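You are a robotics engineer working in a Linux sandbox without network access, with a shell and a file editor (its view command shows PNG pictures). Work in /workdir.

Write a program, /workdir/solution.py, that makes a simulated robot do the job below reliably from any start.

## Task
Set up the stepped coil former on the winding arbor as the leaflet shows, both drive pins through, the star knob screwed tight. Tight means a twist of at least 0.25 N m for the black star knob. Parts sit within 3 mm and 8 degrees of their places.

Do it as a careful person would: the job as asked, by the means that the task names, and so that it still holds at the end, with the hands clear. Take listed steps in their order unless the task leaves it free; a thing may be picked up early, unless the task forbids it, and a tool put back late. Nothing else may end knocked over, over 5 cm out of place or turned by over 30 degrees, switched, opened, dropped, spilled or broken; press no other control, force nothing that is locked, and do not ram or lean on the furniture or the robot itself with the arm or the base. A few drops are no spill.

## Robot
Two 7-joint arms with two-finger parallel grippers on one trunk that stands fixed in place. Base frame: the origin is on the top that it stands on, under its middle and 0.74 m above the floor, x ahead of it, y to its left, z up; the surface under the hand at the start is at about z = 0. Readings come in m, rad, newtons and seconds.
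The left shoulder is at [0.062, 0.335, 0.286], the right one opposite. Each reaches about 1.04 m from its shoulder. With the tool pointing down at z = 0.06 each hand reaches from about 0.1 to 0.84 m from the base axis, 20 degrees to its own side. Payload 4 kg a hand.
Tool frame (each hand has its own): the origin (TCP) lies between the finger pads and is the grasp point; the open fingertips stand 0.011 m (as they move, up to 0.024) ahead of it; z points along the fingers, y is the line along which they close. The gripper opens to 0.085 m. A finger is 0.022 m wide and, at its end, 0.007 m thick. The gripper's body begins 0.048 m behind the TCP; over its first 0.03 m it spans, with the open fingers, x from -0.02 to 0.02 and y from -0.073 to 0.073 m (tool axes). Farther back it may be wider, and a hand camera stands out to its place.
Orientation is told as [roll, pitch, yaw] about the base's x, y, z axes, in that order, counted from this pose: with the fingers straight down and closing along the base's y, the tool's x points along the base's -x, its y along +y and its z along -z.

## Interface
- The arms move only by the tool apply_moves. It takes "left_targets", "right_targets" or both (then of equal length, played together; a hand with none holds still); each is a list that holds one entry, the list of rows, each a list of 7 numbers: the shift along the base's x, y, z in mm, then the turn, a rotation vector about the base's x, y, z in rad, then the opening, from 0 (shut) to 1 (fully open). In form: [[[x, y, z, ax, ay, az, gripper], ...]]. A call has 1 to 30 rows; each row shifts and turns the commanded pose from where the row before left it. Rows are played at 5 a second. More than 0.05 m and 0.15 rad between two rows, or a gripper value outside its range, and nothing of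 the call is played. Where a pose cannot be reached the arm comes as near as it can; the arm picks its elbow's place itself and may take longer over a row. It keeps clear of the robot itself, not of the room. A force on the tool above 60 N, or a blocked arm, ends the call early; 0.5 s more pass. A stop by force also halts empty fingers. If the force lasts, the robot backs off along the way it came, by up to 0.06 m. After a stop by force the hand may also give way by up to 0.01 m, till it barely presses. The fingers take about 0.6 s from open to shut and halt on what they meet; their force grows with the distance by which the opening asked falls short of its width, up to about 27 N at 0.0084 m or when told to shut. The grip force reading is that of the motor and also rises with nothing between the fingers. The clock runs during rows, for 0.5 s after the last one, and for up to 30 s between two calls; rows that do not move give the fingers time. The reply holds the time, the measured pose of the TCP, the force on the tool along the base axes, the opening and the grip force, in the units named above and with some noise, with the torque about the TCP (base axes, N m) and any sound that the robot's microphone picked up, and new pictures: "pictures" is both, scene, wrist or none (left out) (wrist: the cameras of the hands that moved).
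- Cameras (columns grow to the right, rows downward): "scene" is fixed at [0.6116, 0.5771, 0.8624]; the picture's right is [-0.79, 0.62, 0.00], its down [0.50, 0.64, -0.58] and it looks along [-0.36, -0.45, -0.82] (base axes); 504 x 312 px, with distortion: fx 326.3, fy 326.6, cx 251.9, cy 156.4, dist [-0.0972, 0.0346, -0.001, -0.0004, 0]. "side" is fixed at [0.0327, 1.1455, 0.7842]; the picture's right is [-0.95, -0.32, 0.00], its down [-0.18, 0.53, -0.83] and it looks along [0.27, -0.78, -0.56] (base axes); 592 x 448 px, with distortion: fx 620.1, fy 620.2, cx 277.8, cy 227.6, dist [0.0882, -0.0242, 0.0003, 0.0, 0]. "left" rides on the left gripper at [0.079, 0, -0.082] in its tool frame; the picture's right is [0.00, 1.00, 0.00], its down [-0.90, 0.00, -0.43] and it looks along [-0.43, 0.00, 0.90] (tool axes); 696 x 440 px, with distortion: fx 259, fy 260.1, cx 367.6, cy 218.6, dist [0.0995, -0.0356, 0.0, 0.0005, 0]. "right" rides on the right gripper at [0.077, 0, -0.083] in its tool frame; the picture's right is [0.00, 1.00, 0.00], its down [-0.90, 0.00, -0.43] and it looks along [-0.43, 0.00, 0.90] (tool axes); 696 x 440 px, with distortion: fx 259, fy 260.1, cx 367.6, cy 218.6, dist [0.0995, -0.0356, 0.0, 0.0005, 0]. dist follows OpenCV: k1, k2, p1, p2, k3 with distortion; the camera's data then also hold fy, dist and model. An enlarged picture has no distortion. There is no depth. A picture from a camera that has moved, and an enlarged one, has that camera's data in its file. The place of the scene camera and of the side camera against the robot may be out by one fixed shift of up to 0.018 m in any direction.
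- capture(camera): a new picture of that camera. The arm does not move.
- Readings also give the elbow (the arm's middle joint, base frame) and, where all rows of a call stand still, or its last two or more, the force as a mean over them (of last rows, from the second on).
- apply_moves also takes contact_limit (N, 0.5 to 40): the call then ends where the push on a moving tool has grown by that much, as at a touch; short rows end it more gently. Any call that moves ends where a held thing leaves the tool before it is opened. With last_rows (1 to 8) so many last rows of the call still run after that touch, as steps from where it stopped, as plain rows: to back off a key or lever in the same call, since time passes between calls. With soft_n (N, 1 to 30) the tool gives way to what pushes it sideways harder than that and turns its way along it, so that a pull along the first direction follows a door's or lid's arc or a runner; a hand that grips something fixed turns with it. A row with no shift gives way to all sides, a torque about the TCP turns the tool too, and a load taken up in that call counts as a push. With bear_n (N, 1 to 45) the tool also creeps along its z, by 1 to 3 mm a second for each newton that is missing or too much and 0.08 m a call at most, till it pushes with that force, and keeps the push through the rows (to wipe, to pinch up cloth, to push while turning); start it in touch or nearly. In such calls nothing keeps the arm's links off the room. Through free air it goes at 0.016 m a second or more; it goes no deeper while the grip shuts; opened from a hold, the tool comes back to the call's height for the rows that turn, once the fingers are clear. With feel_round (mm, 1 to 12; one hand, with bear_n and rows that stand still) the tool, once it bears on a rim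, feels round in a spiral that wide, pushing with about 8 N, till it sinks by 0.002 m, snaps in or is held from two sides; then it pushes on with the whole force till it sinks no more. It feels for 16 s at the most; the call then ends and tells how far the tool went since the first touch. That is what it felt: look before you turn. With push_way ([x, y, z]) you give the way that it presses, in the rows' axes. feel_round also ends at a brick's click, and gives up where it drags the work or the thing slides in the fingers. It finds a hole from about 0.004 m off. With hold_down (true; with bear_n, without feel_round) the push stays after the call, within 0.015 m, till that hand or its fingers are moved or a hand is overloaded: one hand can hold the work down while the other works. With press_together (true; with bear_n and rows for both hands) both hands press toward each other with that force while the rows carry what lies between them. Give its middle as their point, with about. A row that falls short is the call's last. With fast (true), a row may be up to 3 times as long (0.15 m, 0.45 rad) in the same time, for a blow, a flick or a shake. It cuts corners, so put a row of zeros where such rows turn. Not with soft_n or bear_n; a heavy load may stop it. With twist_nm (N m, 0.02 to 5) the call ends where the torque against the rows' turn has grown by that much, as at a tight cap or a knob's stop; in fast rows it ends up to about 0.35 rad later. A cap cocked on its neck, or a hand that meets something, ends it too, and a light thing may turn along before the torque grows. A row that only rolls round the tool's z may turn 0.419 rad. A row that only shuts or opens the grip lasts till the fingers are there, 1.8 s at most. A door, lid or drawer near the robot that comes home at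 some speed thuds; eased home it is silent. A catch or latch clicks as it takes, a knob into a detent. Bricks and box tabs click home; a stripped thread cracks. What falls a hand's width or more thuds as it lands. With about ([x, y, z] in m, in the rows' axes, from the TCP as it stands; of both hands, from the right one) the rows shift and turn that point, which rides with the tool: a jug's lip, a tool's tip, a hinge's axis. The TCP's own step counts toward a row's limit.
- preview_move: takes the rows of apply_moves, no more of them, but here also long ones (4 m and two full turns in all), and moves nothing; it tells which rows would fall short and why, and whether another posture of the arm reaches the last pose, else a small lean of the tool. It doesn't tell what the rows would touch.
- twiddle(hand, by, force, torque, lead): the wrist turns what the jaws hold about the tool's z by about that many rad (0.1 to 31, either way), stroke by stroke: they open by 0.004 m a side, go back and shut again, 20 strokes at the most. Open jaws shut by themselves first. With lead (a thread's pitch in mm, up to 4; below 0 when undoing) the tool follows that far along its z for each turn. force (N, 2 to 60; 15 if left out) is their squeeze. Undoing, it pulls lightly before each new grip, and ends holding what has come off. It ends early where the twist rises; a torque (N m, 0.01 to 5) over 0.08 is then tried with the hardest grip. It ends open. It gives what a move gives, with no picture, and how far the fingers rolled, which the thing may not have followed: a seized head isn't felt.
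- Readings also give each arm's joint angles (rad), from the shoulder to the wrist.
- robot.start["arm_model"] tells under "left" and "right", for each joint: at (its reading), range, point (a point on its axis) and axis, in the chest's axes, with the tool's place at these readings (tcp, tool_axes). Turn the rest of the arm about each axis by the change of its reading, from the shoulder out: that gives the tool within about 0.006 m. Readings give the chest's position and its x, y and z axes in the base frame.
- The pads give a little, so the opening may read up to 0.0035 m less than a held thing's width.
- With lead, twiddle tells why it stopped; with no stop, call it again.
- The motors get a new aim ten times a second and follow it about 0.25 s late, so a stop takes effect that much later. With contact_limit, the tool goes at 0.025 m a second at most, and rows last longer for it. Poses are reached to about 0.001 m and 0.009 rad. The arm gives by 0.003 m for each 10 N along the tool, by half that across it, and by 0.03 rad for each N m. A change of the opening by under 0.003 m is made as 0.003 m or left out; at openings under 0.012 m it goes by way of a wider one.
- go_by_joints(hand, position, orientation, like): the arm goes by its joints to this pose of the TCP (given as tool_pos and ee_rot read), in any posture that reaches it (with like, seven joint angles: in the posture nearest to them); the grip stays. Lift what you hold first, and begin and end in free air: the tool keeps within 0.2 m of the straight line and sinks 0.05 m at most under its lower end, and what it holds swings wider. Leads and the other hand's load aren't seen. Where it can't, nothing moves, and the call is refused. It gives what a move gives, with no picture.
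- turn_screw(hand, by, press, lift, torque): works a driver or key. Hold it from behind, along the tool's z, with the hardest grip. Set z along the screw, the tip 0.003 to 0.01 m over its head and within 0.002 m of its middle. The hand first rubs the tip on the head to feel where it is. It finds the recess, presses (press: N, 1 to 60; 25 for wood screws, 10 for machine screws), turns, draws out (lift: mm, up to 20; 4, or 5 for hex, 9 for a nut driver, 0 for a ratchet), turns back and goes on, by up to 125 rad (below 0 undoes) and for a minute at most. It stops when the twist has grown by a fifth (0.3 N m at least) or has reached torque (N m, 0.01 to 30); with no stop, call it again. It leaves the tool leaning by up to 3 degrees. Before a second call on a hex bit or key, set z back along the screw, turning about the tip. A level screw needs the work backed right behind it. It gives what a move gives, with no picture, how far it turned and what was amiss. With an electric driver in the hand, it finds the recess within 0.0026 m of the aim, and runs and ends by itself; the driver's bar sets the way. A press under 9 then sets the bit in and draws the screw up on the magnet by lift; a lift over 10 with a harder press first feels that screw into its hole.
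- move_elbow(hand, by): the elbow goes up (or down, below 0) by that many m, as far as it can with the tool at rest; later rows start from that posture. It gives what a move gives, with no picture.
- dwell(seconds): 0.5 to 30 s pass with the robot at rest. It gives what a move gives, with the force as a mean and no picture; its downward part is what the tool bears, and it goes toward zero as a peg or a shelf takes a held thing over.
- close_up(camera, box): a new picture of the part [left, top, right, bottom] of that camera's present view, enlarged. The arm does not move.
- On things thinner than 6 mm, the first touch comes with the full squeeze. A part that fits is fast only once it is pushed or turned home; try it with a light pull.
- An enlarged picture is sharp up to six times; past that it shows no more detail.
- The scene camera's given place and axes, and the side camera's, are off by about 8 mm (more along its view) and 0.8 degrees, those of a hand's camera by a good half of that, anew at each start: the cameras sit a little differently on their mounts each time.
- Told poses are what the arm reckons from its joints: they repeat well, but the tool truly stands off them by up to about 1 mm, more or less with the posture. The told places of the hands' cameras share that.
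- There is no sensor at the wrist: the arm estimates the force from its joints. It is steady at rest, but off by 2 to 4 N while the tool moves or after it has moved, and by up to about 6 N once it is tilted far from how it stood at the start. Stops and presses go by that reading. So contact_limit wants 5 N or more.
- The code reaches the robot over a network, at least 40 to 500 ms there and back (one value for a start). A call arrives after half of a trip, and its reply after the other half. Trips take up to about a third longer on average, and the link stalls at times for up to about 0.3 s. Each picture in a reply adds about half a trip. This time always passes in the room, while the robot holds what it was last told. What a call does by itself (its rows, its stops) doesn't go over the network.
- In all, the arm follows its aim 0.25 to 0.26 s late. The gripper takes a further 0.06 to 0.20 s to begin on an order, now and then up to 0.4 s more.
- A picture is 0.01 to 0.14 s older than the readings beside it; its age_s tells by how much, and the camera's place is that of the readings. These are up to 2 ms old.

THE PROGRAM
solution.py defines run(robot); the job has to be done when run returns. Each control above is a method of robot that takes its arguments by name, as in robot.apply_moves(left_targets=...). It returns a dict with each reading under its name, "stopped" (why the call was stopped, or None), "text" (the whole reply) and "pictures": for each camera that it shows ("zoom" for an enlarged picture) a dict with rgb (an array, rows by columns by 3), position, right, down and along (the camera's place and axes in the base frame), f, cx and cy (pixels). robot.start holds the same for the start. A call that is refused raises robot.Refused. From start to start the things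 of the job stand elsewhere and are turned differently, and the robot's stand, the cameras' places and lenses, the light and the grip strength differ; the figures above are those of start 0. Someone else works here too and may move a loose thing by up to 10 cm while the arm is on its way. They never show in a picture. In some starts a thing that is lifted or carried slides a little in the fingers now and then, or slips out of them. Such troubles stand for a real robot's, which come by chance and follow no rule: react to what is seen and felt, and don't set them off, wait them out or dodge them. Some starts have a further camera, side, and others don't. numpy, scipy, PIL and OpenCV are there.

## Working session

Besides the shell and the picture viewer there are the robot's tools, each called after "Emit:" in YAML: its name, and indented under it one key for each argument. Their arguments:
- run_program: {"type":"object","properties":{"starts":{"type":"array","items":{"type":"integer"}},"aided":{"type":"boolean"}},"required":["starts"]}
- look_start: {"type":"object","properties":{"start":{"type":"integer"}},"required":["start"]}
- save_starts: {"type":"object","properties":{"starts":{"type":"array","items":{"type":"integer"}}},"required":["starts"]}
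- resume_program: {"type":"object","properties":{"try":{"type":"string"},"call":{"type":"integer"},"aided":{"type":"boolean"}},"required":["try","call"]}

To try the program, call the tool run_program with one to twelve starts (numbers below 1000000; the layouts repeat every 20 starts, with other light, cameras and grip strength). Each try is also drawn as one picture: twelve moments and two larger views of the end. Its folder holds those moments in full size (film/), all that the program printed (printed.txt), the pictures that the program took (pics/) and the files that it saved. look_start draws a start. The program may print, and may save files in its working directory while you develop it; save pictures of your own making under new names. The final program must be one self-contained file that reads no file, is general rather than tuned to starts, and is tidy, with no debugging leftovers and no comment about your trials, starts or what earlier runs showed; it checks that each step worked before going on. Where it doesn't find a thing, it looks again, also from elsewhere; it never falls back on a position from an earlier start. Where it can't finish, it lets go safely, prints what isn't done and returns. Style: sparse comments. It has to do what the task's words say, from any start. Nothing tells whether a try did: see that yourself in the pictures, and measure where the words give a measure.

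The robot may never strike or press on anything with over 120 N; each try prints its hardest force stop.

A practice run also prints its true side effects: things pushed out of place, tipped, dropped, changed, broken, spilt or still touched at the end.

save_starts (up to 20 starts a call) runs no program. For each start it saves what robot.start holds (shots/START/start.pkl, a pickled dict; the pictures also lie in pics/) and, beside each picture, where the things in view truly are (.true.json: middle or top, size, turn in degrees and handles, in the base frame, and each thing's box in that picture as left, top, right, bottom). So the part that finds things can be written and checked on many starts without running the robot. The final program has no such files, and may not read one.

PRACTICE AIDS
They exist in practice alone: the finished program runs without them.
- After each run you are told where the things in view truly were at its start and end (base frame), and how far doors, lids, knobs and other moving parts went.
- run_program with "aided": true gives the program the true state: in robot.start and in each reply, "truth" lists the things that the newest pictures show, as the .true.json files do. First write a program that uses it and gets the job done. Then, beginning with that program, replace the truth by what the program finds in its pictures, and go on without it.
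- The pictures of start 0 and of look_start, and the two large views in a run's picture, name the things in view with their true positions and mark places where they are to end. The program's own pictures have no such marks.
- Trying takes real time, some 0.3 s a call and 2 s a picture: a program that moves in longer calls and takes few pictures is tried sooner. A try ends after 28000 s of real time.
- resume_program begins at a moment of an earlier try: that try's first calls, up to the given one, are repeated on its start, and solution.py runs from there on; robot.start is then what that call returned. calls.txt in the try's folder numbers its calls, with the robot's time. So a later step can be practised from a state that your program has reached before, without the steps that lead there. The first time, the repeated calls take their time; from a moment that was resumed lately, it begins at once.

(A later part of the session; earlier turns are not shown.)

View /workdir/v/leaf.png

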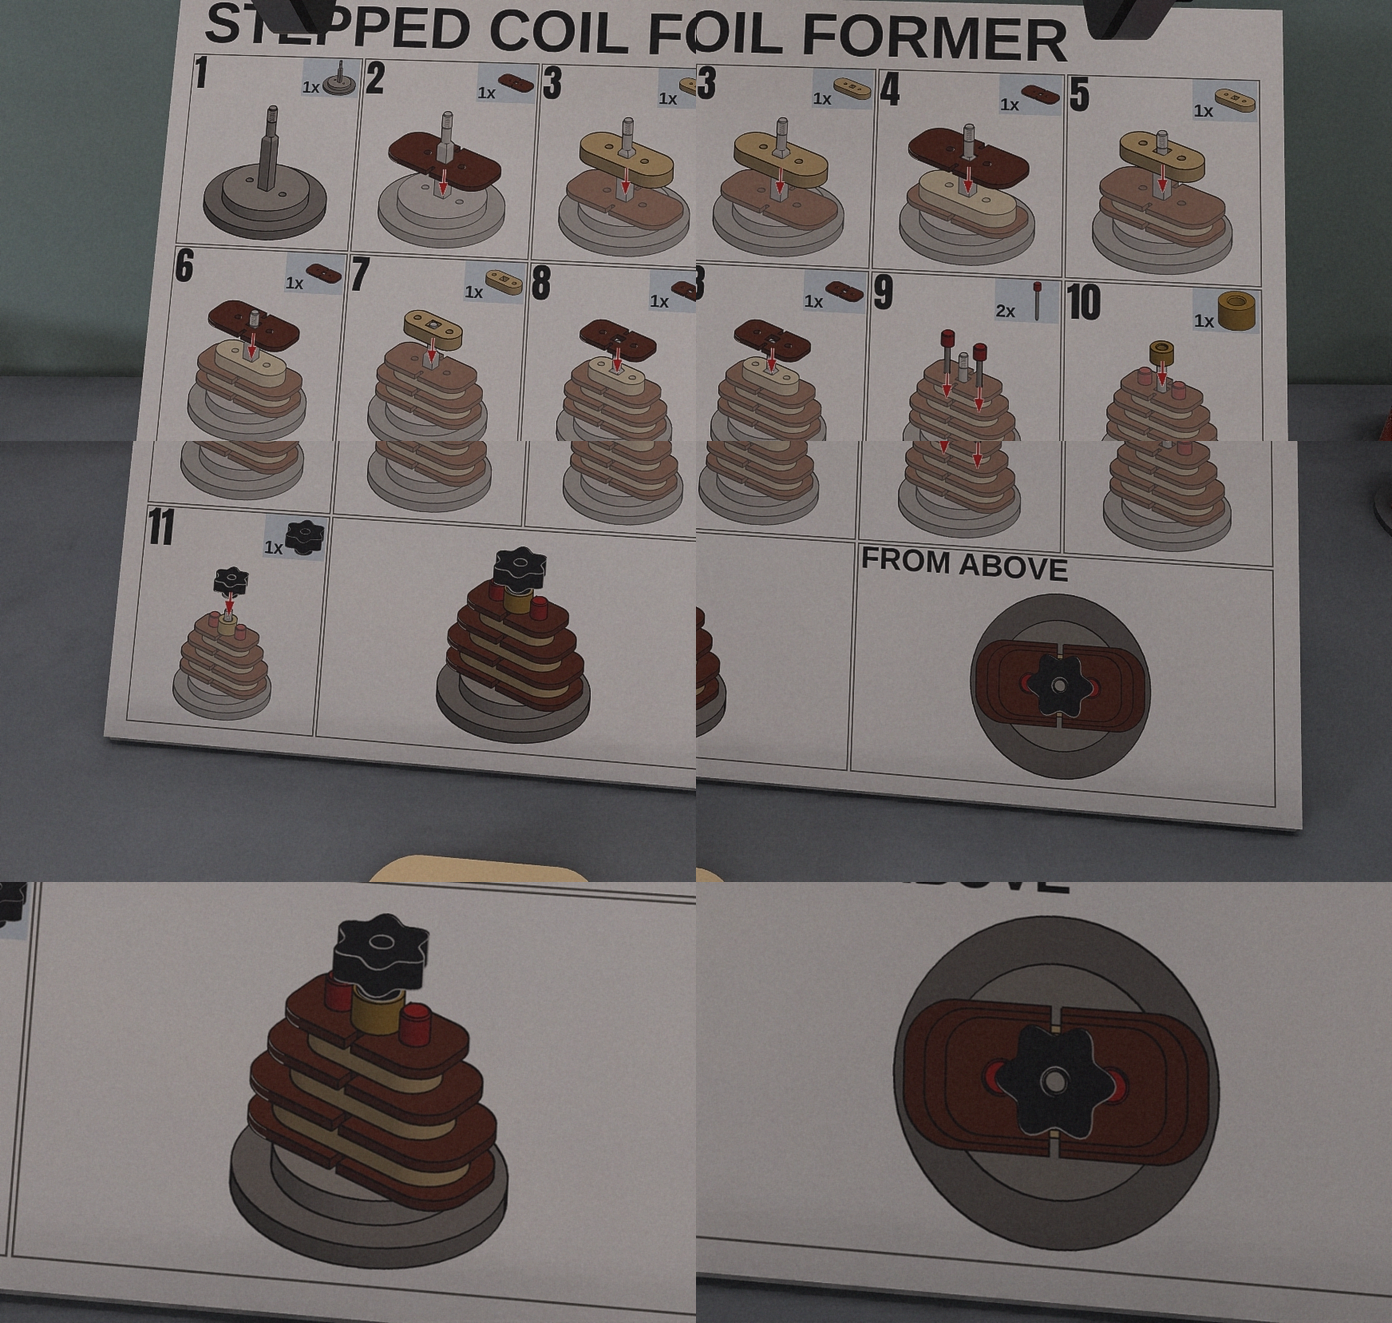

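View /workdir/v/a.png

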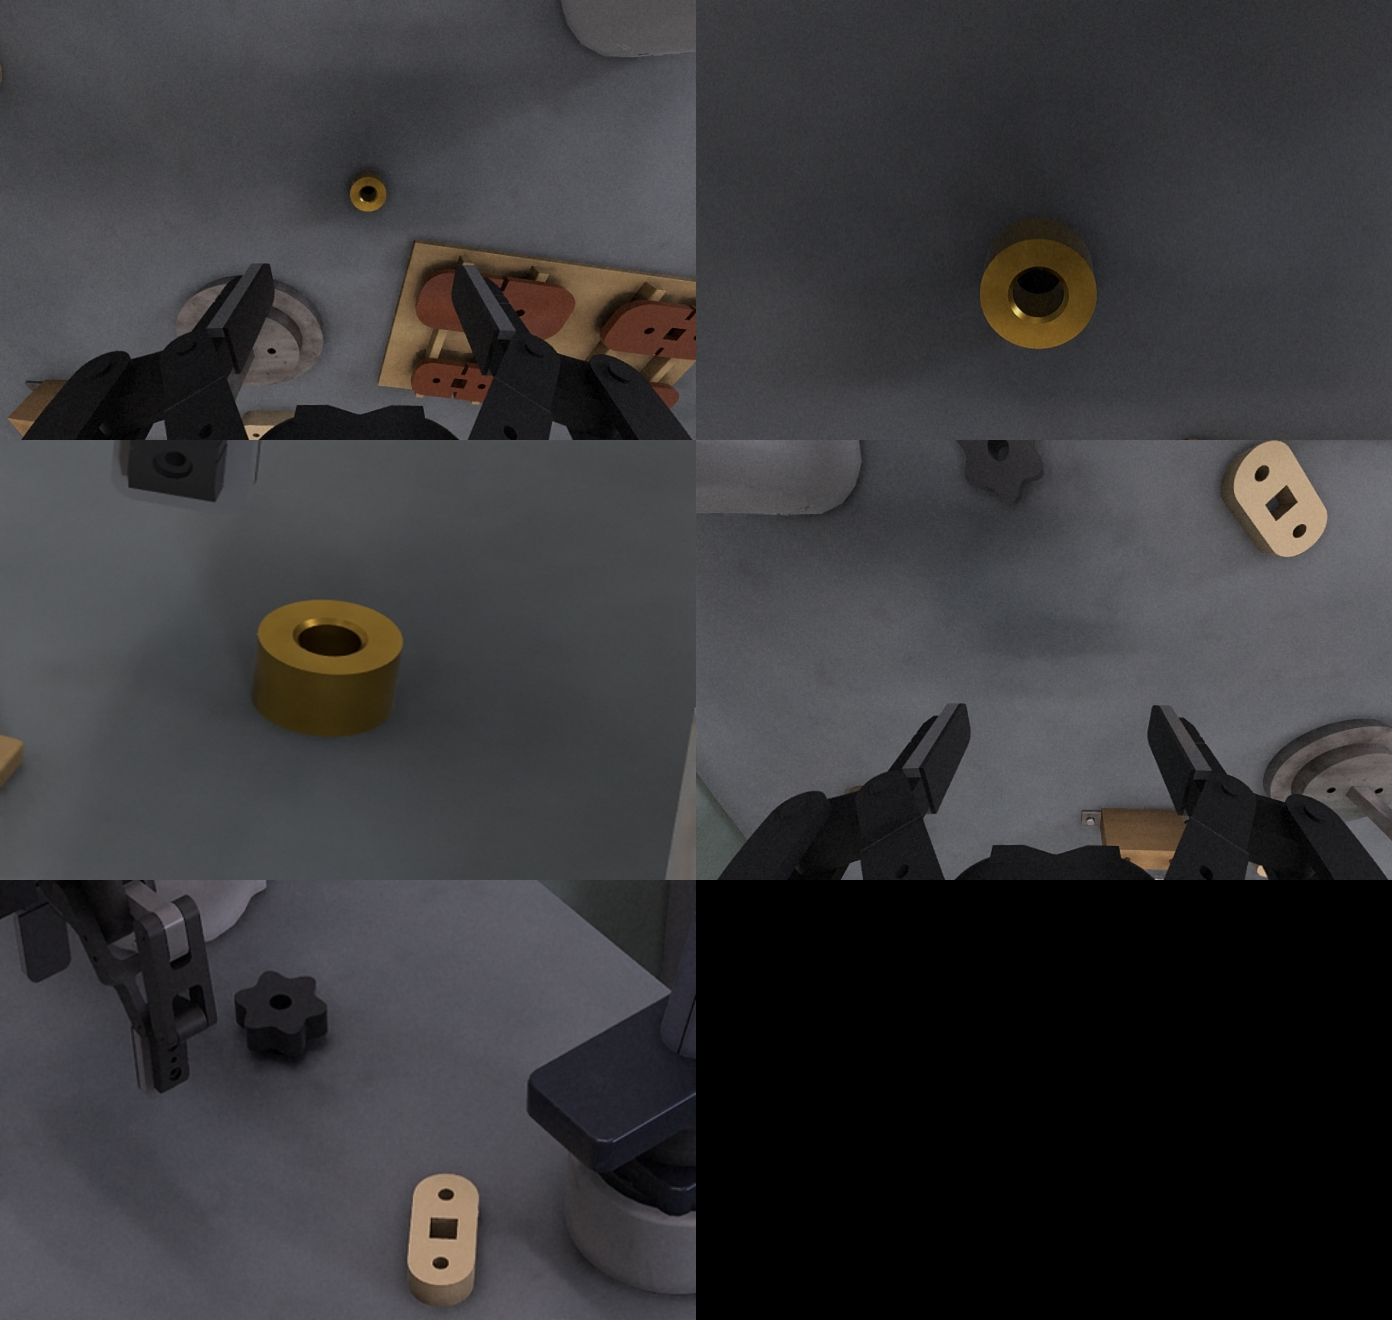

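```bash
cd /workdir; cat > explib.py <<'E'
import numpy as np, cv2, pickle, time
from scipy.spatial.transform import Rotation as Rot
R0=np.diag([-1.,1,-1])
class B:
    def __init__(s,robot):
        s.r=robot; s.last=robot.start
        s.p={h:np.array(s.last[h+'_tool_pos']) for h in('left','right')}
        s.R={h:Rot.from_euler('xyz',s.last[h+'_ee_rot']) for h in('left','right')}
        s.g={h:min(1,s.last[h+'_grip_width']/.085) for h in('left','right')}
        s.log=[]
    def go(s,h,p,rpy=(0,0,0),g=None,step=.04,quiet=True,**kw):
        p=np.array(p,float); R=Rot.from_euler('xyz',rpy)
        d=p-s.p[h]; rv=(R*s.R[h].inv()).as_rotvec()
        n=int(max(1,np.ceil(np.linalg.norm(d)/step),np.ceil(np.linalg.norm(rv)/.14)))
        if g is not None: s.g[h]=g
        rows=[[*map(float,d/n*1000),*map(float,rv/n),s.g[h]] for _ in range(n)]+[[0]*6+[s.g[h]]]*2
        for i in range(0,len(rows),30):
            s.last=s.r.apply_moves(**{h+'_targets':[rows[i:i+30]]},pictures='none',**kw)
            if s.last['stopped']: break
        s.p[h]=p; s.R[h]=R
        if s.last['stopped'] or 'out of reach' in s.last['text']:
            s.p[h]=np.array(s.last[h+'_tool_pos']); s.R[h]=Rot.from_euler('xyz',s.last[h+'_ee_rot'])
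            quiet=False
        if not quiet: print('\n'.join(l for l in s.last['text'].split('\n') if not l.startswith(('chest','left' if h=='right' else 'right'))))
        return s.last
    def cam(s,h):
        T=s.R[h].as_matrix()@R0
        C=T@np.array([[0,-.902,-.432],[1,0,0],[0,-.432,.902]])
        return s.p[h]+T@np.array([.078,0,-.0825]),C
    def zoom(s,h,P,r,name):
        c,C=s.cam(h); q=C.T@(np.array(P)-c)
        u,v=367.6+259*q[0]/q[2],218.6+260*q[1]/q[2]; k=259*r/q[2]
        box=[int(max(0,u-k)),int(max(0,v-k)),int(min(696,u+k)),int(min(440,v+k))]
        rr=s.r.close_up(camera=h,box=box)
        pic=rr['pictures']['zoom']; pic['hand']=h; pic['read']={k:v for k,v in s.last.items() if k not in('pictures','text')}
        save(name,pic)
    def full(s,h,name):
        pic=s.r.capture(camera=h)['pictures'][h]; pic['hand']=h; pic['read']={k:v for k,v in s.last.items() if k not in('pictures','text')}
        save(name,pic)
    def view(s,h,P,yaw,ht,back=0.03,pitch=0):
        P=np.array(P); d=np.array([np.cos(yaw),np.sin(yaw),0])
        s.go(h,P+d*back+[0,0,ht],(0,pitch,yaw))
def save(n,pic):
    cv2.imwrite(n+'.png',pic['rgb'][:,:,::-1]); pickle.dump(pic,open(n+'.pkl','wb'))
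E
cat explib.py > solution.py; cat >> solution.py <<'E'
def run(robot):
    b=B(robot); t0=time.time()
    A=(0.32,0.09,0.022)
    k=0
    for yaw,ht,back,pitch in [(0,.15,.02,0),(0,.14,-.04,0),(1.0,.15,-.02,0),(1.57,.14,-.03,0),(-1.0,.15,-.02,0),(-1.57,.14,-.03,0),(0,.22,.04,0),(0,.10,-.07,-.45),(0,.15,.05,.3)]:
        b.go('right',b.p['right']*[1,1,0]+[0,0,.19],b.R['right'].as_euler('xyz'))
        b.view('right',A,yaw,ht,back,pitch)
        b.zoom('right',(.32,.09,.04),.075,f'arb{k}'); 
        if k in(1,7): b.zoom('right',(.32,.09,.1),.025,f'tip{k}')
        k+=1
    print('time',time.time()-t0)
    b.go('right',(.35,0,.2))
    for k,(yaw,back,pitch,ht) in enumerate([(0,-.05,-.3,.08),(0,.03,0,.1),(.8,-.03,0,.1)]):
        b.view('right',(.4,-.085,.05),yaw,ht,back,pitch); b.zoom('right',(.4,-.085,.05),.07,f'pin{k}')
    b.go('right',(.38,-.3,.2))
    for k,(yaw,back,ht) in enumerate([(0,.03,.08),(1.2,-.01,.08),(-1.2,0,.08)]):
        b.view('right',(.396,-.366,.014),yaw,ht,back); b.zoom('right',(.396,-.366,.014),.06,f'blk{k}')
    b.go('right',(.4,-.25,.1))
    for g in (1,.8,.66,.5,.35,.15,0):
        b.go('right',(.4,-.25,.035),g=g); b.go('right',(.4,-.25,.035),g=g)
        b.full('right',f'fing{int(g*100)}')
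        print('G',g); b.go('right',(.4,-.25,.005),step=.002,contact_limit=6,quiet=False)
    b.go('right',(.4,-.25,.2),g=1)
    for k,(P,r) in enumerate([((.382,.419,.021),.07),((.293,.432,.021),.06),((.361,.276,.021),.055)]):
        for j,(yaw,back,ht) in enumerate([(0,.04,.09),(-1.2,0,.09)]):
            b.view('left',P,yaw,ht+.03,back); b.zoom('left',P,r,f'pl{k}{j}')
    b.go('left',(.4,.3,.3))
    r=robot.preview_move(left_targets=[[[-200,-300,-50,0,0,0,1],[-126,-204,0,0,0,-1.5,1],[0,0,-210,0,0,0,1]]]); print(r)
    r=robot.preview_move(right_targets=[[[-244,-151,0,0,0,0,1],[0,0,-170,0,0,0,1]]]); print(r)
    r=robot.preview_move(right_targets=[[[0,0,0,0,0,-1.5,1],[0,0,0,0,0,-1.5,1],[0,0,0,0,0,-1.5,1]]]); print(r)
    r=robot.preview_move(right_targets=[[[0,0,0,0,0,1.5,1],[0,0,0,0,0,1.5,1],[0,0,0,0,0,1.5,1]]]); print(r)
    print('time',time.time()-t0)
E
```

```text
(no output)
```

Emit:
run_program:
  starts: [0]

```text
start 0: the program ran to its end; ended at 114 s after 90 calls; force stops 0; side effects: none; picture: runs/004_start0/film.png
truly, at the start (base frame, m): large cheek plate middle [0.272, 0.289, 0.019], turned -98.0 degrees; large former block middle [0.396, -0.366, 0.007], turned 13.0 degrees; large cheek plate middle [0.382, 0.419, 0.019], turned -98.0 degrees; medium former block middle [0.459, 0.095, 0.007], turned 86.0 degrees; medium cheek plate middle [0.293, 0.432, 0.019], turned -98.0 degrees; small former block middle [0.098, -0.048, 0.007], turned 48.0 degrees; small cheek plate middle [0.361, 0.276, 0.019], turned -98.0 degrees; red-headed drive pin middle [0.401, -0.063, 0.046], turned -90.0 degrees; red-headed drive pin middle [0.4, -0.107, 0.046], turned -90.0 degrees; brass collar middle [0.18, 0.192, 0.008], turned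 162.0 degrees; black star knob middle [0.074, -0.204, 0.012], turned 130.0 degrees; winding arbor middle [0.32, 0.09, 0.058], turned -90.0 degrees; coil former leaflet middle [0.608, 0.044, 0.133], turned -95.0 degrees; ribbed plywood board middle [0.327, 0.354, 0.008], turned -98.0 degrees; small blue-ended wire reel middle [0.645, 0.52, 0.031], turned -90.0 degrees; small black-ended wire reel middle [0.66, 0.62, 0.04], turned -90.0 degrees
truly, at the end (base frame, m): large cheek plate middle [0.272, 0.289, 0.019], turned -98.0 degrees; large former block middle [0.396, -0.366, 0.007], turned 13.0 degrees; large cheek plate middle [0.382, 0.419, 0.019], turned -98.0 degrees; medium former block middle [0.459, 0.095, 0.007], turned 86.0 degrees; medium cheek plate middle [0.293, 0.432, 0.019], turned -98.0 degrees; small cheek plate middle [0.361, 0.276, 0.019], turned -98.0 degrees; red-headed drive pin middle [0.401, -0.063, 0.046], turned -90.0 degrees; red-headed drive pin middle [0.4, -0.107, 0.046], turned -90.0 degrees; brass collar middle [0.18, 0.192, 0.008], turned 162.0 degrees; ribbed plywood board middle [0.327, 0.354, 0.008], turned -98.0 degrees; small grey-ended wire reel middle [0.66, -0.33, 0.031], turned -90.0 degrees; small green-ended wire reel middle [0.645, -0.43, 0.04], turned -90.0 degrees; winding arbor middle [0.32, 0.09, 0.058], turned -90.0 degrees; coil former leaflet middle [0.608, 0.044, 0.133], turned -95.0 degrees; small blue-ended wire reel middle [0.645, 0.52, 0.031], turned -90.0 degrees
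-0.2499, 0.025]
right_ee_rot: [-0.002, 0.003, 0.0]
right_force: [-0.2, 0.5, 0.9]
right_wrist_torque: [-0.12, 0.08, -0.07]
right_grip_width: 0.0127
right_grip_force: 0.1
right_joint angles: [-0.155, 0.696, -0.538, 2.162, 0.78, 0.487, 2.15]
right_elbow: [0.3231, -0.3781, 0.611]
right joints allow a turn about the tool's z of: [6.283, -1.396]
stops so far: 1
stopped in row 8 (right hand): the force on the tool changed by as much as was asked; the commanded pose now lies on the row's line, as far along as the tool got
G 0
t: 91.3
right_tool_pos: [0.4002, -0.2499, 0.0246]
right_ee_rot: [0.005, -0.002, 0.0]
right_force: [0.0, 1.7, -0.3]
right_wrist_torque: [-0.2, 0.19, 0.06]
right_grip_width: 0.0
right_grip_force: 22.2
right_joint angles: [-0.162, 0.696, -0.536, 2.168, 0.787, 0.475, 2.147]
right_elbow: [0.3231, -0.3788, 0.6109]
right joints allow a turn about the tool's z of: [6.283, -1.396]
stops so far: 1
stopped in row 8 (right hand): the force on the tool changed by as much as was asked; the commanded pose now lies on the row's line, as far along as the tool got
{'stopped': None, 'text': "left hand would fall short: row 1, 2, 3 (row 1: the arm would meet the robot's body; short by 0.078 m and 0.0 rad; another posture of the arm reaches the last pose)", 'left hand would fall short': "row 1, 2, 3 (row 1: the arm would meet the robot's body; short by 0.078 m and 0.0 rad; another posture of the arm reaches the last pose)", 'pictures': {}}
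{'stopped': None, 'text': "right hand would fall short: row 1, 2 (row 1: the arm would meet the robot's body; short by 0.072 m and 0.0 rad; no clear posture reaches the last pose from here; it does with the tool turned by [0.0, 0.524, 0.0] rad about the base axes)", 'right hand would fall short': "row 1, 2 (row 1: the arm would meet the robot's body; short by 0.072 m and 0.0 rad; no clear posture reaches the last pose from here; it does with the tool turned by [0.0, 0.524, 0.0] rad about the base axes)", 'pictures': {}}
{'stopped': None, 'text': 'every row is in reach', 'every row is in reach': '', 'pictures': {}}
{'stopped': None, 'text': 'right hand would fall short: row 2, 3 (row 2: joint 6, 7 at its end (1 is at the shoulder); short by 0.001 m and 1.414 rad; another posture of the arm reaches the last pose)', 'right hand would fall short': 'row 2, 3 (row 2: joint 6, 7 at its end (1 is at the shoulder); short by 0.001 m and 1.414 rad; another posture of the arm reaches the last pose)', 'pictures': {}}
time 68.81819891929626
```

```bash
cd /workdir; cat runs/004*/printed.txt | cut -c1-900 | grep -v "joint angles\|elbow:\|grip_force\|joints allow\|wrist_torque"
```

```text
time 21.288002490997314
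t: 48.6
right_tool_pos: [0.4162, -0.367, 0.0953]
right_ee_rot: [-0.002, -0.002, 0.354]
right_force: [0.7, 0.6, 0.6]
right_grip_width: 0.0852
the right upper arm leant on something, up to 24 N
stops so far: 1
stopped in row 4 (right hand): the arm was blocked (upper arm on something outside); the commanded pose is now the measured one
G 1
t: 61.4
right_tool_pos: [0.399, -0.2492, 0.0112]
right_ee_rot: [-0.002, 0.0, -0.002]
right_force: [-1.2, 1.4, 1.0]
right_grip_width: 0.0852
stops so far: 1
stopped in row 15 (right hand): the force on the tool changed by as much as was asked; the commanded pose now lies on the row's line, as far along as the tool got
G 0.8
t: 66.9
right_tool_pos: [0.4007, -0.2504, 0.0172]
right_ee_rot: [-0.002, 0.0, 0.0]
right_force: [-0.2, 1.0, 1.0]
right_grip_width: 0.0679
stops so far: 1
stopped in row 12 (right hand): the force on the tool changed by as much as was asked; the commanded pose now lies on the row's line, as far along as the tool got
G 0.66
t: 72.0
right_tool_pos: [0.3994, -0.25, 0.0204]
right_ee_rot: [-0.002, 0.002, -0.002]
right_force: [-0.4, 2.4, 0.2]
right_grip_width: 0.0559
stops so far: 1
stopped in row 10 (right hand): the force on the tool changed by as much as was asked; the commanded pose now lies on the row's line, as far along as the tool got
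G 0.5
t: 76.8
right_tool_pos: [0.3998, -0.2488, 0.0228]
right_ee_rot: [0.005, -0.004, 0.009]
right_force: [0.1, 1.7, 0.7]
right_grip_width: 0.0428
stops so far: 1
stopped in row 8 (right hand): the force on the tool changed by as much as was asked; the commanded pose now lies on the row's line, as far along as the tool got
G 0.35
t: 81.5
right_tool_pos: [0.4003, -0.2511, 0.0242]
right_ee_rot: [-0.002, 0.003, 0.0]
right_force: [-0.5, 0.8, 0.7]
right_grip_width: 0.03
stops so far: 1
stopped in row 7 (right hand): the force on the tool changed by as much as was asked; the commanded pose now lies on the row's line, as far along as the tool got
G 0.15
t: 86.6
right_tool_pos: [0.4, -0.2499, 0.025]
right_ee_rot: [-0.002, 0.003, 0.0]
right_force: [-0.2, 0.5, 0.9]
right_grip_width: 0.0127
stops so far: 1
stopped in row 8 (right hand): the force on the tool changed by as much as was asked; the commanded pose now lies on the row's line, as far along as the tool got
G 0
t: 91.3
right_tool_pos: [0.4002, -0.2499, 0.0246]
right_ee_rot: [0.005, -0.002, 0.0]
right_force: [0.0, 1.7, -0.3]
right_grip_width: 0.0
stops so far: 1
stopped in row 8 (right hand): the force on the tool changed by as much as was asked; the commanded pose now lies on the row's line, as far along as the tool got
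{'stopped': None, 'text': "left hand would fall short: row 1, 2, 3 (row 1: the arm would meet the robot's body; short by 0.078 m and 0.0 rad; another posture of the arm reaches the last pose)", 'left hand would fall short': "row 1, 2, 3 (row 1: the arm would meet the robot's body; short by 0.078 m and 0.0 rad; another posture of the arm reaches the last pose)", 'pictures': {}}
{'stopped': None, 'text': "right hand would fall short: row 1, 2 (row 1: the arm would meet the robot's body; short by 0.072 m and 0.0 rad; no clear posture reaches the last pose from here; it does with the tool turned by [0.0, 0.524, 0.0] rad about the base axes)", 'right hand would fall short': "row 1, 2 (row 1: the arm would meet the robot's body; short by 0.072 m and 0.0 rad; no clear posture reaches the last pose from here; it does with the tool turned by [0.0, 0.524, 0.0] rad about the base axes)", 'pictures': {}}
{'stopped': None, 'text': 'every row is in reach', 'every row is in reach': '', 'pictures': {}}
{'stopped': None, 'text': 'right hand would fall short: row 2, 3 (row 2: joint 6, 7 at its end (1 is at the shoulder); short by 0.001 m and 1.414 rad; another posture of the arm reaches the last pose)', 'right hand would fall short': 'row 2, 3 (row 2: joint 6, 7 at its end (1 is at the shoulder); short by 0.001 m and 1.414 rad; another posture of the arm reaches the last pose)', 'pictures': {}}
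time 68.81819891929626
```

```bash
cd /workdir; sed -n 1,16p runs/004*/printed.txt | cut -c1-300; cd runs/004*; python3 -c "
import pickle,glob,os
fs=sorted(glob.glob('*.pkl'),key=os.path.getmtime)
for n in [f'arb{k}' for k in range(9)]+['pin0','pin1','pin2','blk0','blk1','blk2','fing100','fing0','pl00','pl01','pl10','pl11','pl20','pl21']:
    p=pickle.load(open(n+'.pkl','rb')); h=p['hand']; r=p['read']
    print(n,r['t'],r[h+'_tool_pos'],r[h+'_ee_rot'],r[h+'_joint angles'],r[h+'_elbow'])
print(r)
"; ls film
```

```text
time 21.288002490997314
t: 48.6
right_tool_pos: [0.4162, -0.367, 0.0953]
right_ee_rot: [-0.002, -0.002, 0.354]
right_force: [0.7, 0.6, 0.6]
right_wrist_torque: [-0.04, 0.24, -0.01]
right_grip_width: 0.0852
right_grip_force: 0.0
right_joint angles: [-0.648, 0.579, -0.756, 2.082, 0.614, 0.71, 2.986]
right_elbow: [0.2361, -0.4721, 0.6401]
right joints allow a turn about the tool's z of: [6.283, -0.698]
the right upper arm leant on something, up to 24 N
stops so far: 1
stopped in row 4 (right hand): the arm was blocked (upper arm on something outside); the commanded pose is now the measured one
G 1
t: 61.4
arb0 2.8 [0.3402, 0.0899, 0.1722] [0.0, -0.002, 0.002] [0.967, 0.583, -0.023, 1.506, 0.016, 1.051, 2.15] [0.1958, -0.1431, 0.637]
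arb1 5.5 [0.2803, 0.0902, 0.1621] [0.002, -0.002, 0.002] [1.052, 0.536, -0.051, 1.634, 0.031, 0.972, 2.03] [0.171, -0.1468, 0.648]
arb2 9.6 [0.3086, 0.0735, 0.1713] [0.0, 0.002, 0.999] [0.817, 0.546, -0.304, 1.611, 0.183, 1.014, 2.964] [0.2131, -0.1761, 0.646]
arb3 13.0 [0.3195, 0.06, 0.1612] [-0.004, 0.0, 1.571] [0.351, 0.819, -1.129, 1.63, 0.787, 1.211, 3.058] [0.3481, -0.234, 0.5771]
arb4 19.1 [0.3086, 0.1072, 0.1729] [-0.002, 0.0, -1.0] [0.719, 0.651, -0.559, 1.496, 0.368, 1.101, 0.789] [0.2541, -0.1691, 0.623]
arb5 22.5 [0.3192, 0.1208, 0.1625] [-0.003, 0.002, -1.569] [0.808, 0.667, -0.405, 1.449, 0.276, 1.082, 0.307] [0.243, -0.1468, 0.618]
arb6 27.2 [0.3591, 0.0906, 0.242] [0.002, 0.004, -0.003] [0.51, 0.677, -0.82, 1.316, 0.483, 1.351, 1.817] [0.29, -0.2089, 0.6171]
arb7 30.6 [0.249, 0.091, 0.1224] [0.002, -0.448, 0.004] [1.255, 0.578, -0.264, 1.883, 0.838, 0.843, 1.052] [0.136, -0.1151, 0.639]
arb8 34.5 [0.3691, 0.0909, 0.1722] [0.002, 0.298, 0.004] [0.531, 0.841, -0.585, 1.19, 0.18, 1.379, 2.11] [0.3321, -0.178, 0.5691]
pin0 37.9 [0.3492, -0.0843, 0.1304] [0.002, -0.297, -0.002] [0.684, 0.344, -0.255, 2.196, 0.675, 0.525, 1.649] [0.173, -0.246, 0.6822]
pin1 39.8 [0.4289, -0.0843, 0.1502] [0.003, 0.002, 0.002] [0.182, 0.572, -0.6, 1.744, 0.382, 0.944, 2.211] [0.282, -0.2961, 0.642]
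pin2 42.1 [0.3782, -0.1056, 0.1501] [0.002, -0.004, 0.796] [0.01, 0.543, -0.853, 1.916, 0.513, 0.913, 2.819] [0.2727, -0.335, 0.6491]
blk0 46.3 [0.4248, -0.3647, 0.0937] [0.002, 0.002, -0.002] [-0.51, 0.541, -0.564, 2.059, 0.459, 0.667, 2.782] [0.2431, -0.4399, 0.6479]
blk1 48.6 [0.4162, -0.367, 0.0953] [-0.002, -0.002, 0.354] [-0.648, 0.579, -0.756, 2.082, 0.614, 0.71, 2.986] [0.2361, -0.4721, 0.6401]
blk2 52.2 [0.396, -0.3653, 0.094] [-0.002, -0.001, -1.199] [-0.407, 0.457, -0.396, 2.152, 0.318, 0.586, 1.724] [0.2261, -0.4078, 0.6639]
fing100 57.7 [0.3991, -0.2492, 0.0354] [-0.005, 0.0, -0.002] [-0.159, 0.667, -0.546, 2.161, 0.737, 0.508, 2.182] [0.314, -0.3771, 0.6182]
fing0 89.0 [0.4002, -0.25, 0.0343] [0.005, -0.002, 0.0] [-0.183, 0.675, -0.567, 2.162, 0.759, 0.504, 2.173] [0.3148, -0.3838, 0.616]
pl00 95.5 [0.4217, 0.4191, 0.1408] [0.0, 0.0, 0.0] [0.318, 0.443, 0.759, 2.021, -0.412, 0.831, -2.464] [0.2381, 0.279, 0.6641]
pl01 98.5 [0.3822, 0.4192, 0.1408] [0.0, -0.002, -1.199] [0.094, 0.321, 0.466, 2.128, -0.216, 0.737, -1.429] [0.1949, 0.3231, 0.6841]
pl10 101.5 [0.3333, 0.4316, 0.1409] [0.002, -0.001, 0.002] [0.304, 0.276, 0.808, 2.26, -0.305, 0.71, -2.423] [0.1751, 0.3021, 0.6899]
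pl11 104.4 [0.2941, 0.4319, 0.1407] [0.002, -0.003, -1.203] [0.079, 0.164, 0.569, 2.354, -0.152, 0.653, -1.333] [0.132, 0.331, 0.7]
pl20 107.4 [0.4022, 0.2756, 0.1412] [0.002, -0.004, -0.005] [0.74, 0.387, 0.761, 2.101, -0.374, 0.785, -2.883] [0.1849, 0.2252, 0.674]
pl21 110.4 [0.3631, 0.2759, 0.1414] [0.002, -0.002, -1.196] [0.564, 0.265, 0.475, 2.208, -0.188, 0.702, -1.904] [0.159, 0.2751, 0.6911]
{'stopped': None, 't': 110.4, 'left_tool_pos': [0.3631, 0.2759, 0.1414], 'left_ee_rot': [0.002, -0.002, -1.196], 'left_force': [0.7, -0.1, 0.0], 'left_mean force': [0.83, 0.03, -0.21], 'left_wrist_torque': [-0.14, 0.16, -0.11], 'left_grip_width': 0.0852, 'left_grip_force': 0.0, 'left_joint angles': [0.564, 0.265, 0.475, 2.208, -0.188, 0.702, -1.904], 'left_elbow': [0.159, 0.2751, 0.6911], 'right_tool_pos': [0.3996, -0.2497, 0.1997], 'right_ee_rot': [0.0, -0.003, -0.007], 'right_force': [0.1, 1.3, -0.9], 'right_mean force': [0.12, 1.34, -0.79], 'right_wrist_torque': [-0.05, 0.14, 0.0], 'right_grip_width': 0.0848, 'right_grip_force': 0.1, 'right_joint angles': [-0.499, 0.375, -0.948, 1.955, 0.365, 0.991, 2.515], 'right_elbow': [0.1871, -0.408, 0.679], "left joints allow a turn about the tool's z of": [6.283, -2.443], 'chest position': [-0.0001, 0.0, 0.2857], 'chest axes': [[1.0, 0.0, 0.0], [0.0, 1.0, 0.0], [0.0, 0.0, 1.0]], 'stops so far': 1}
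00_0s.png
01_11s.png
02_19s.png
03_32s.png
04_44s.png
05_58s.png
06_64s.png
07_74s.png
08_87s.png
09_98s.png
10_104s.png
11_114s.png
```

View /workdir/runs/004_start0/film.png

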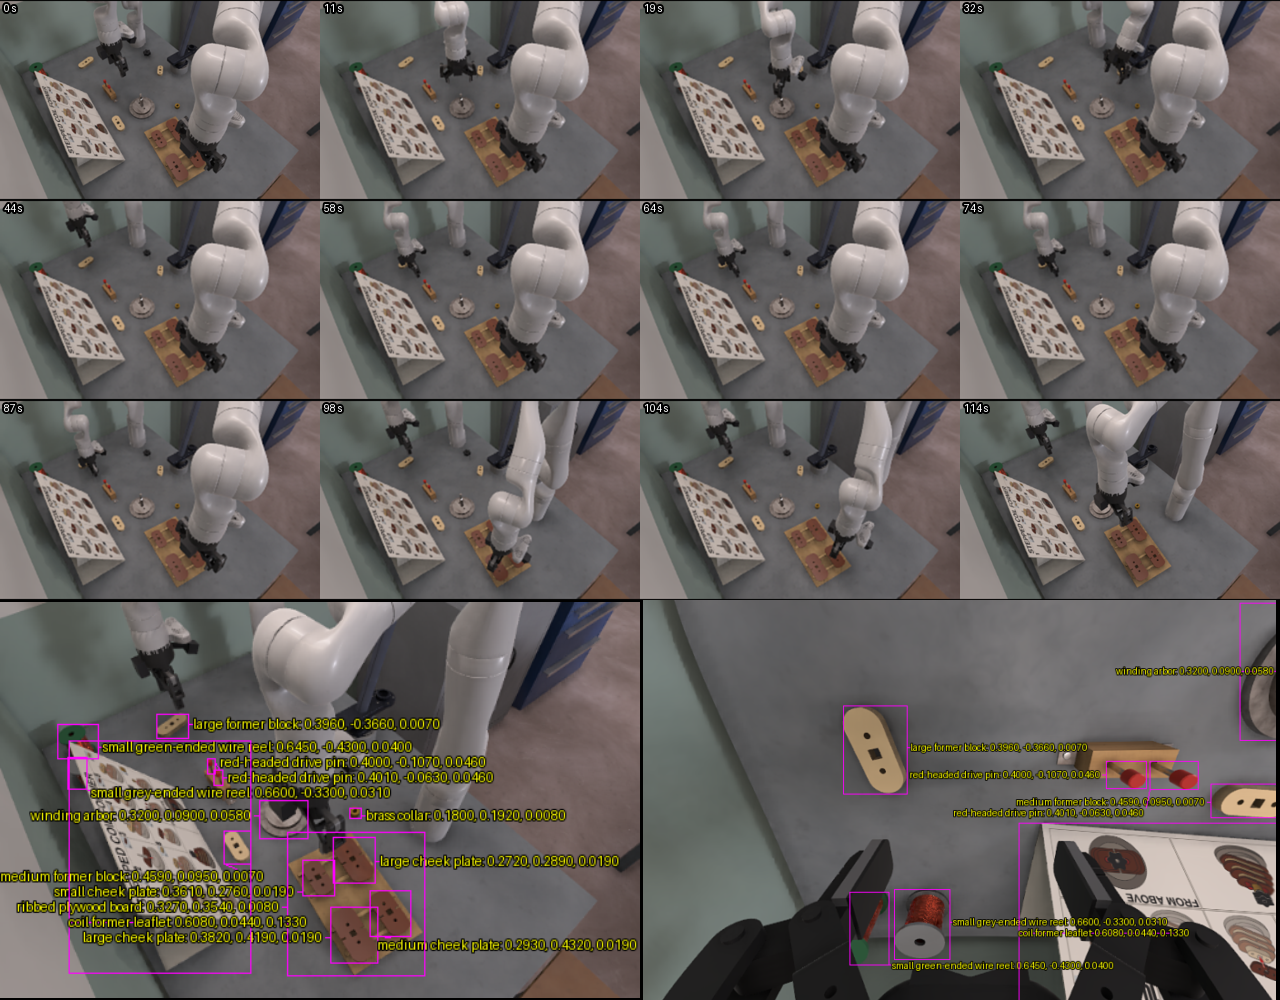

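```bash
cd /workdir; cat > mont.py <<'E'
import sys,cv2,numpy as np
out=sys.argv[1]; nc=int(sys.argv[2]); W=int(sys.argv[3]); H=W*440//696
I=[]
for f in sys.argv[4:]:
    im=cv2.imread(f); s=min(W/im.shape[1],H/im.shape[0]); im=cv2.resize(im,None,fx=s,fy=s,interpolation=cv2.INTER_AREA)
    c=np.zeros((H,W,3),np.uint8); c[:min(H,im.shape[0]),:min(W,im.shape[1])]=im[:H,:W]
    cv2.putText(c,f.split('/')[-1][:-4],(3,14),0,.45,(0,255,255),1); I.append(c)
while len(I)%nc: I.append(I[0]*0)
cv2.imwrite(out,np.vstack([np.hstack(I[i:i+nc]) for i in range(0,len(I),nc)]))
E
cd runs/004*; python3 ../../mont.py ../../v/a.png 2 696 arb1.png arb7.png tip1.png tip7.png pin0.png blk0.png pl00.png fing66.png
```

```text
(no output)
```

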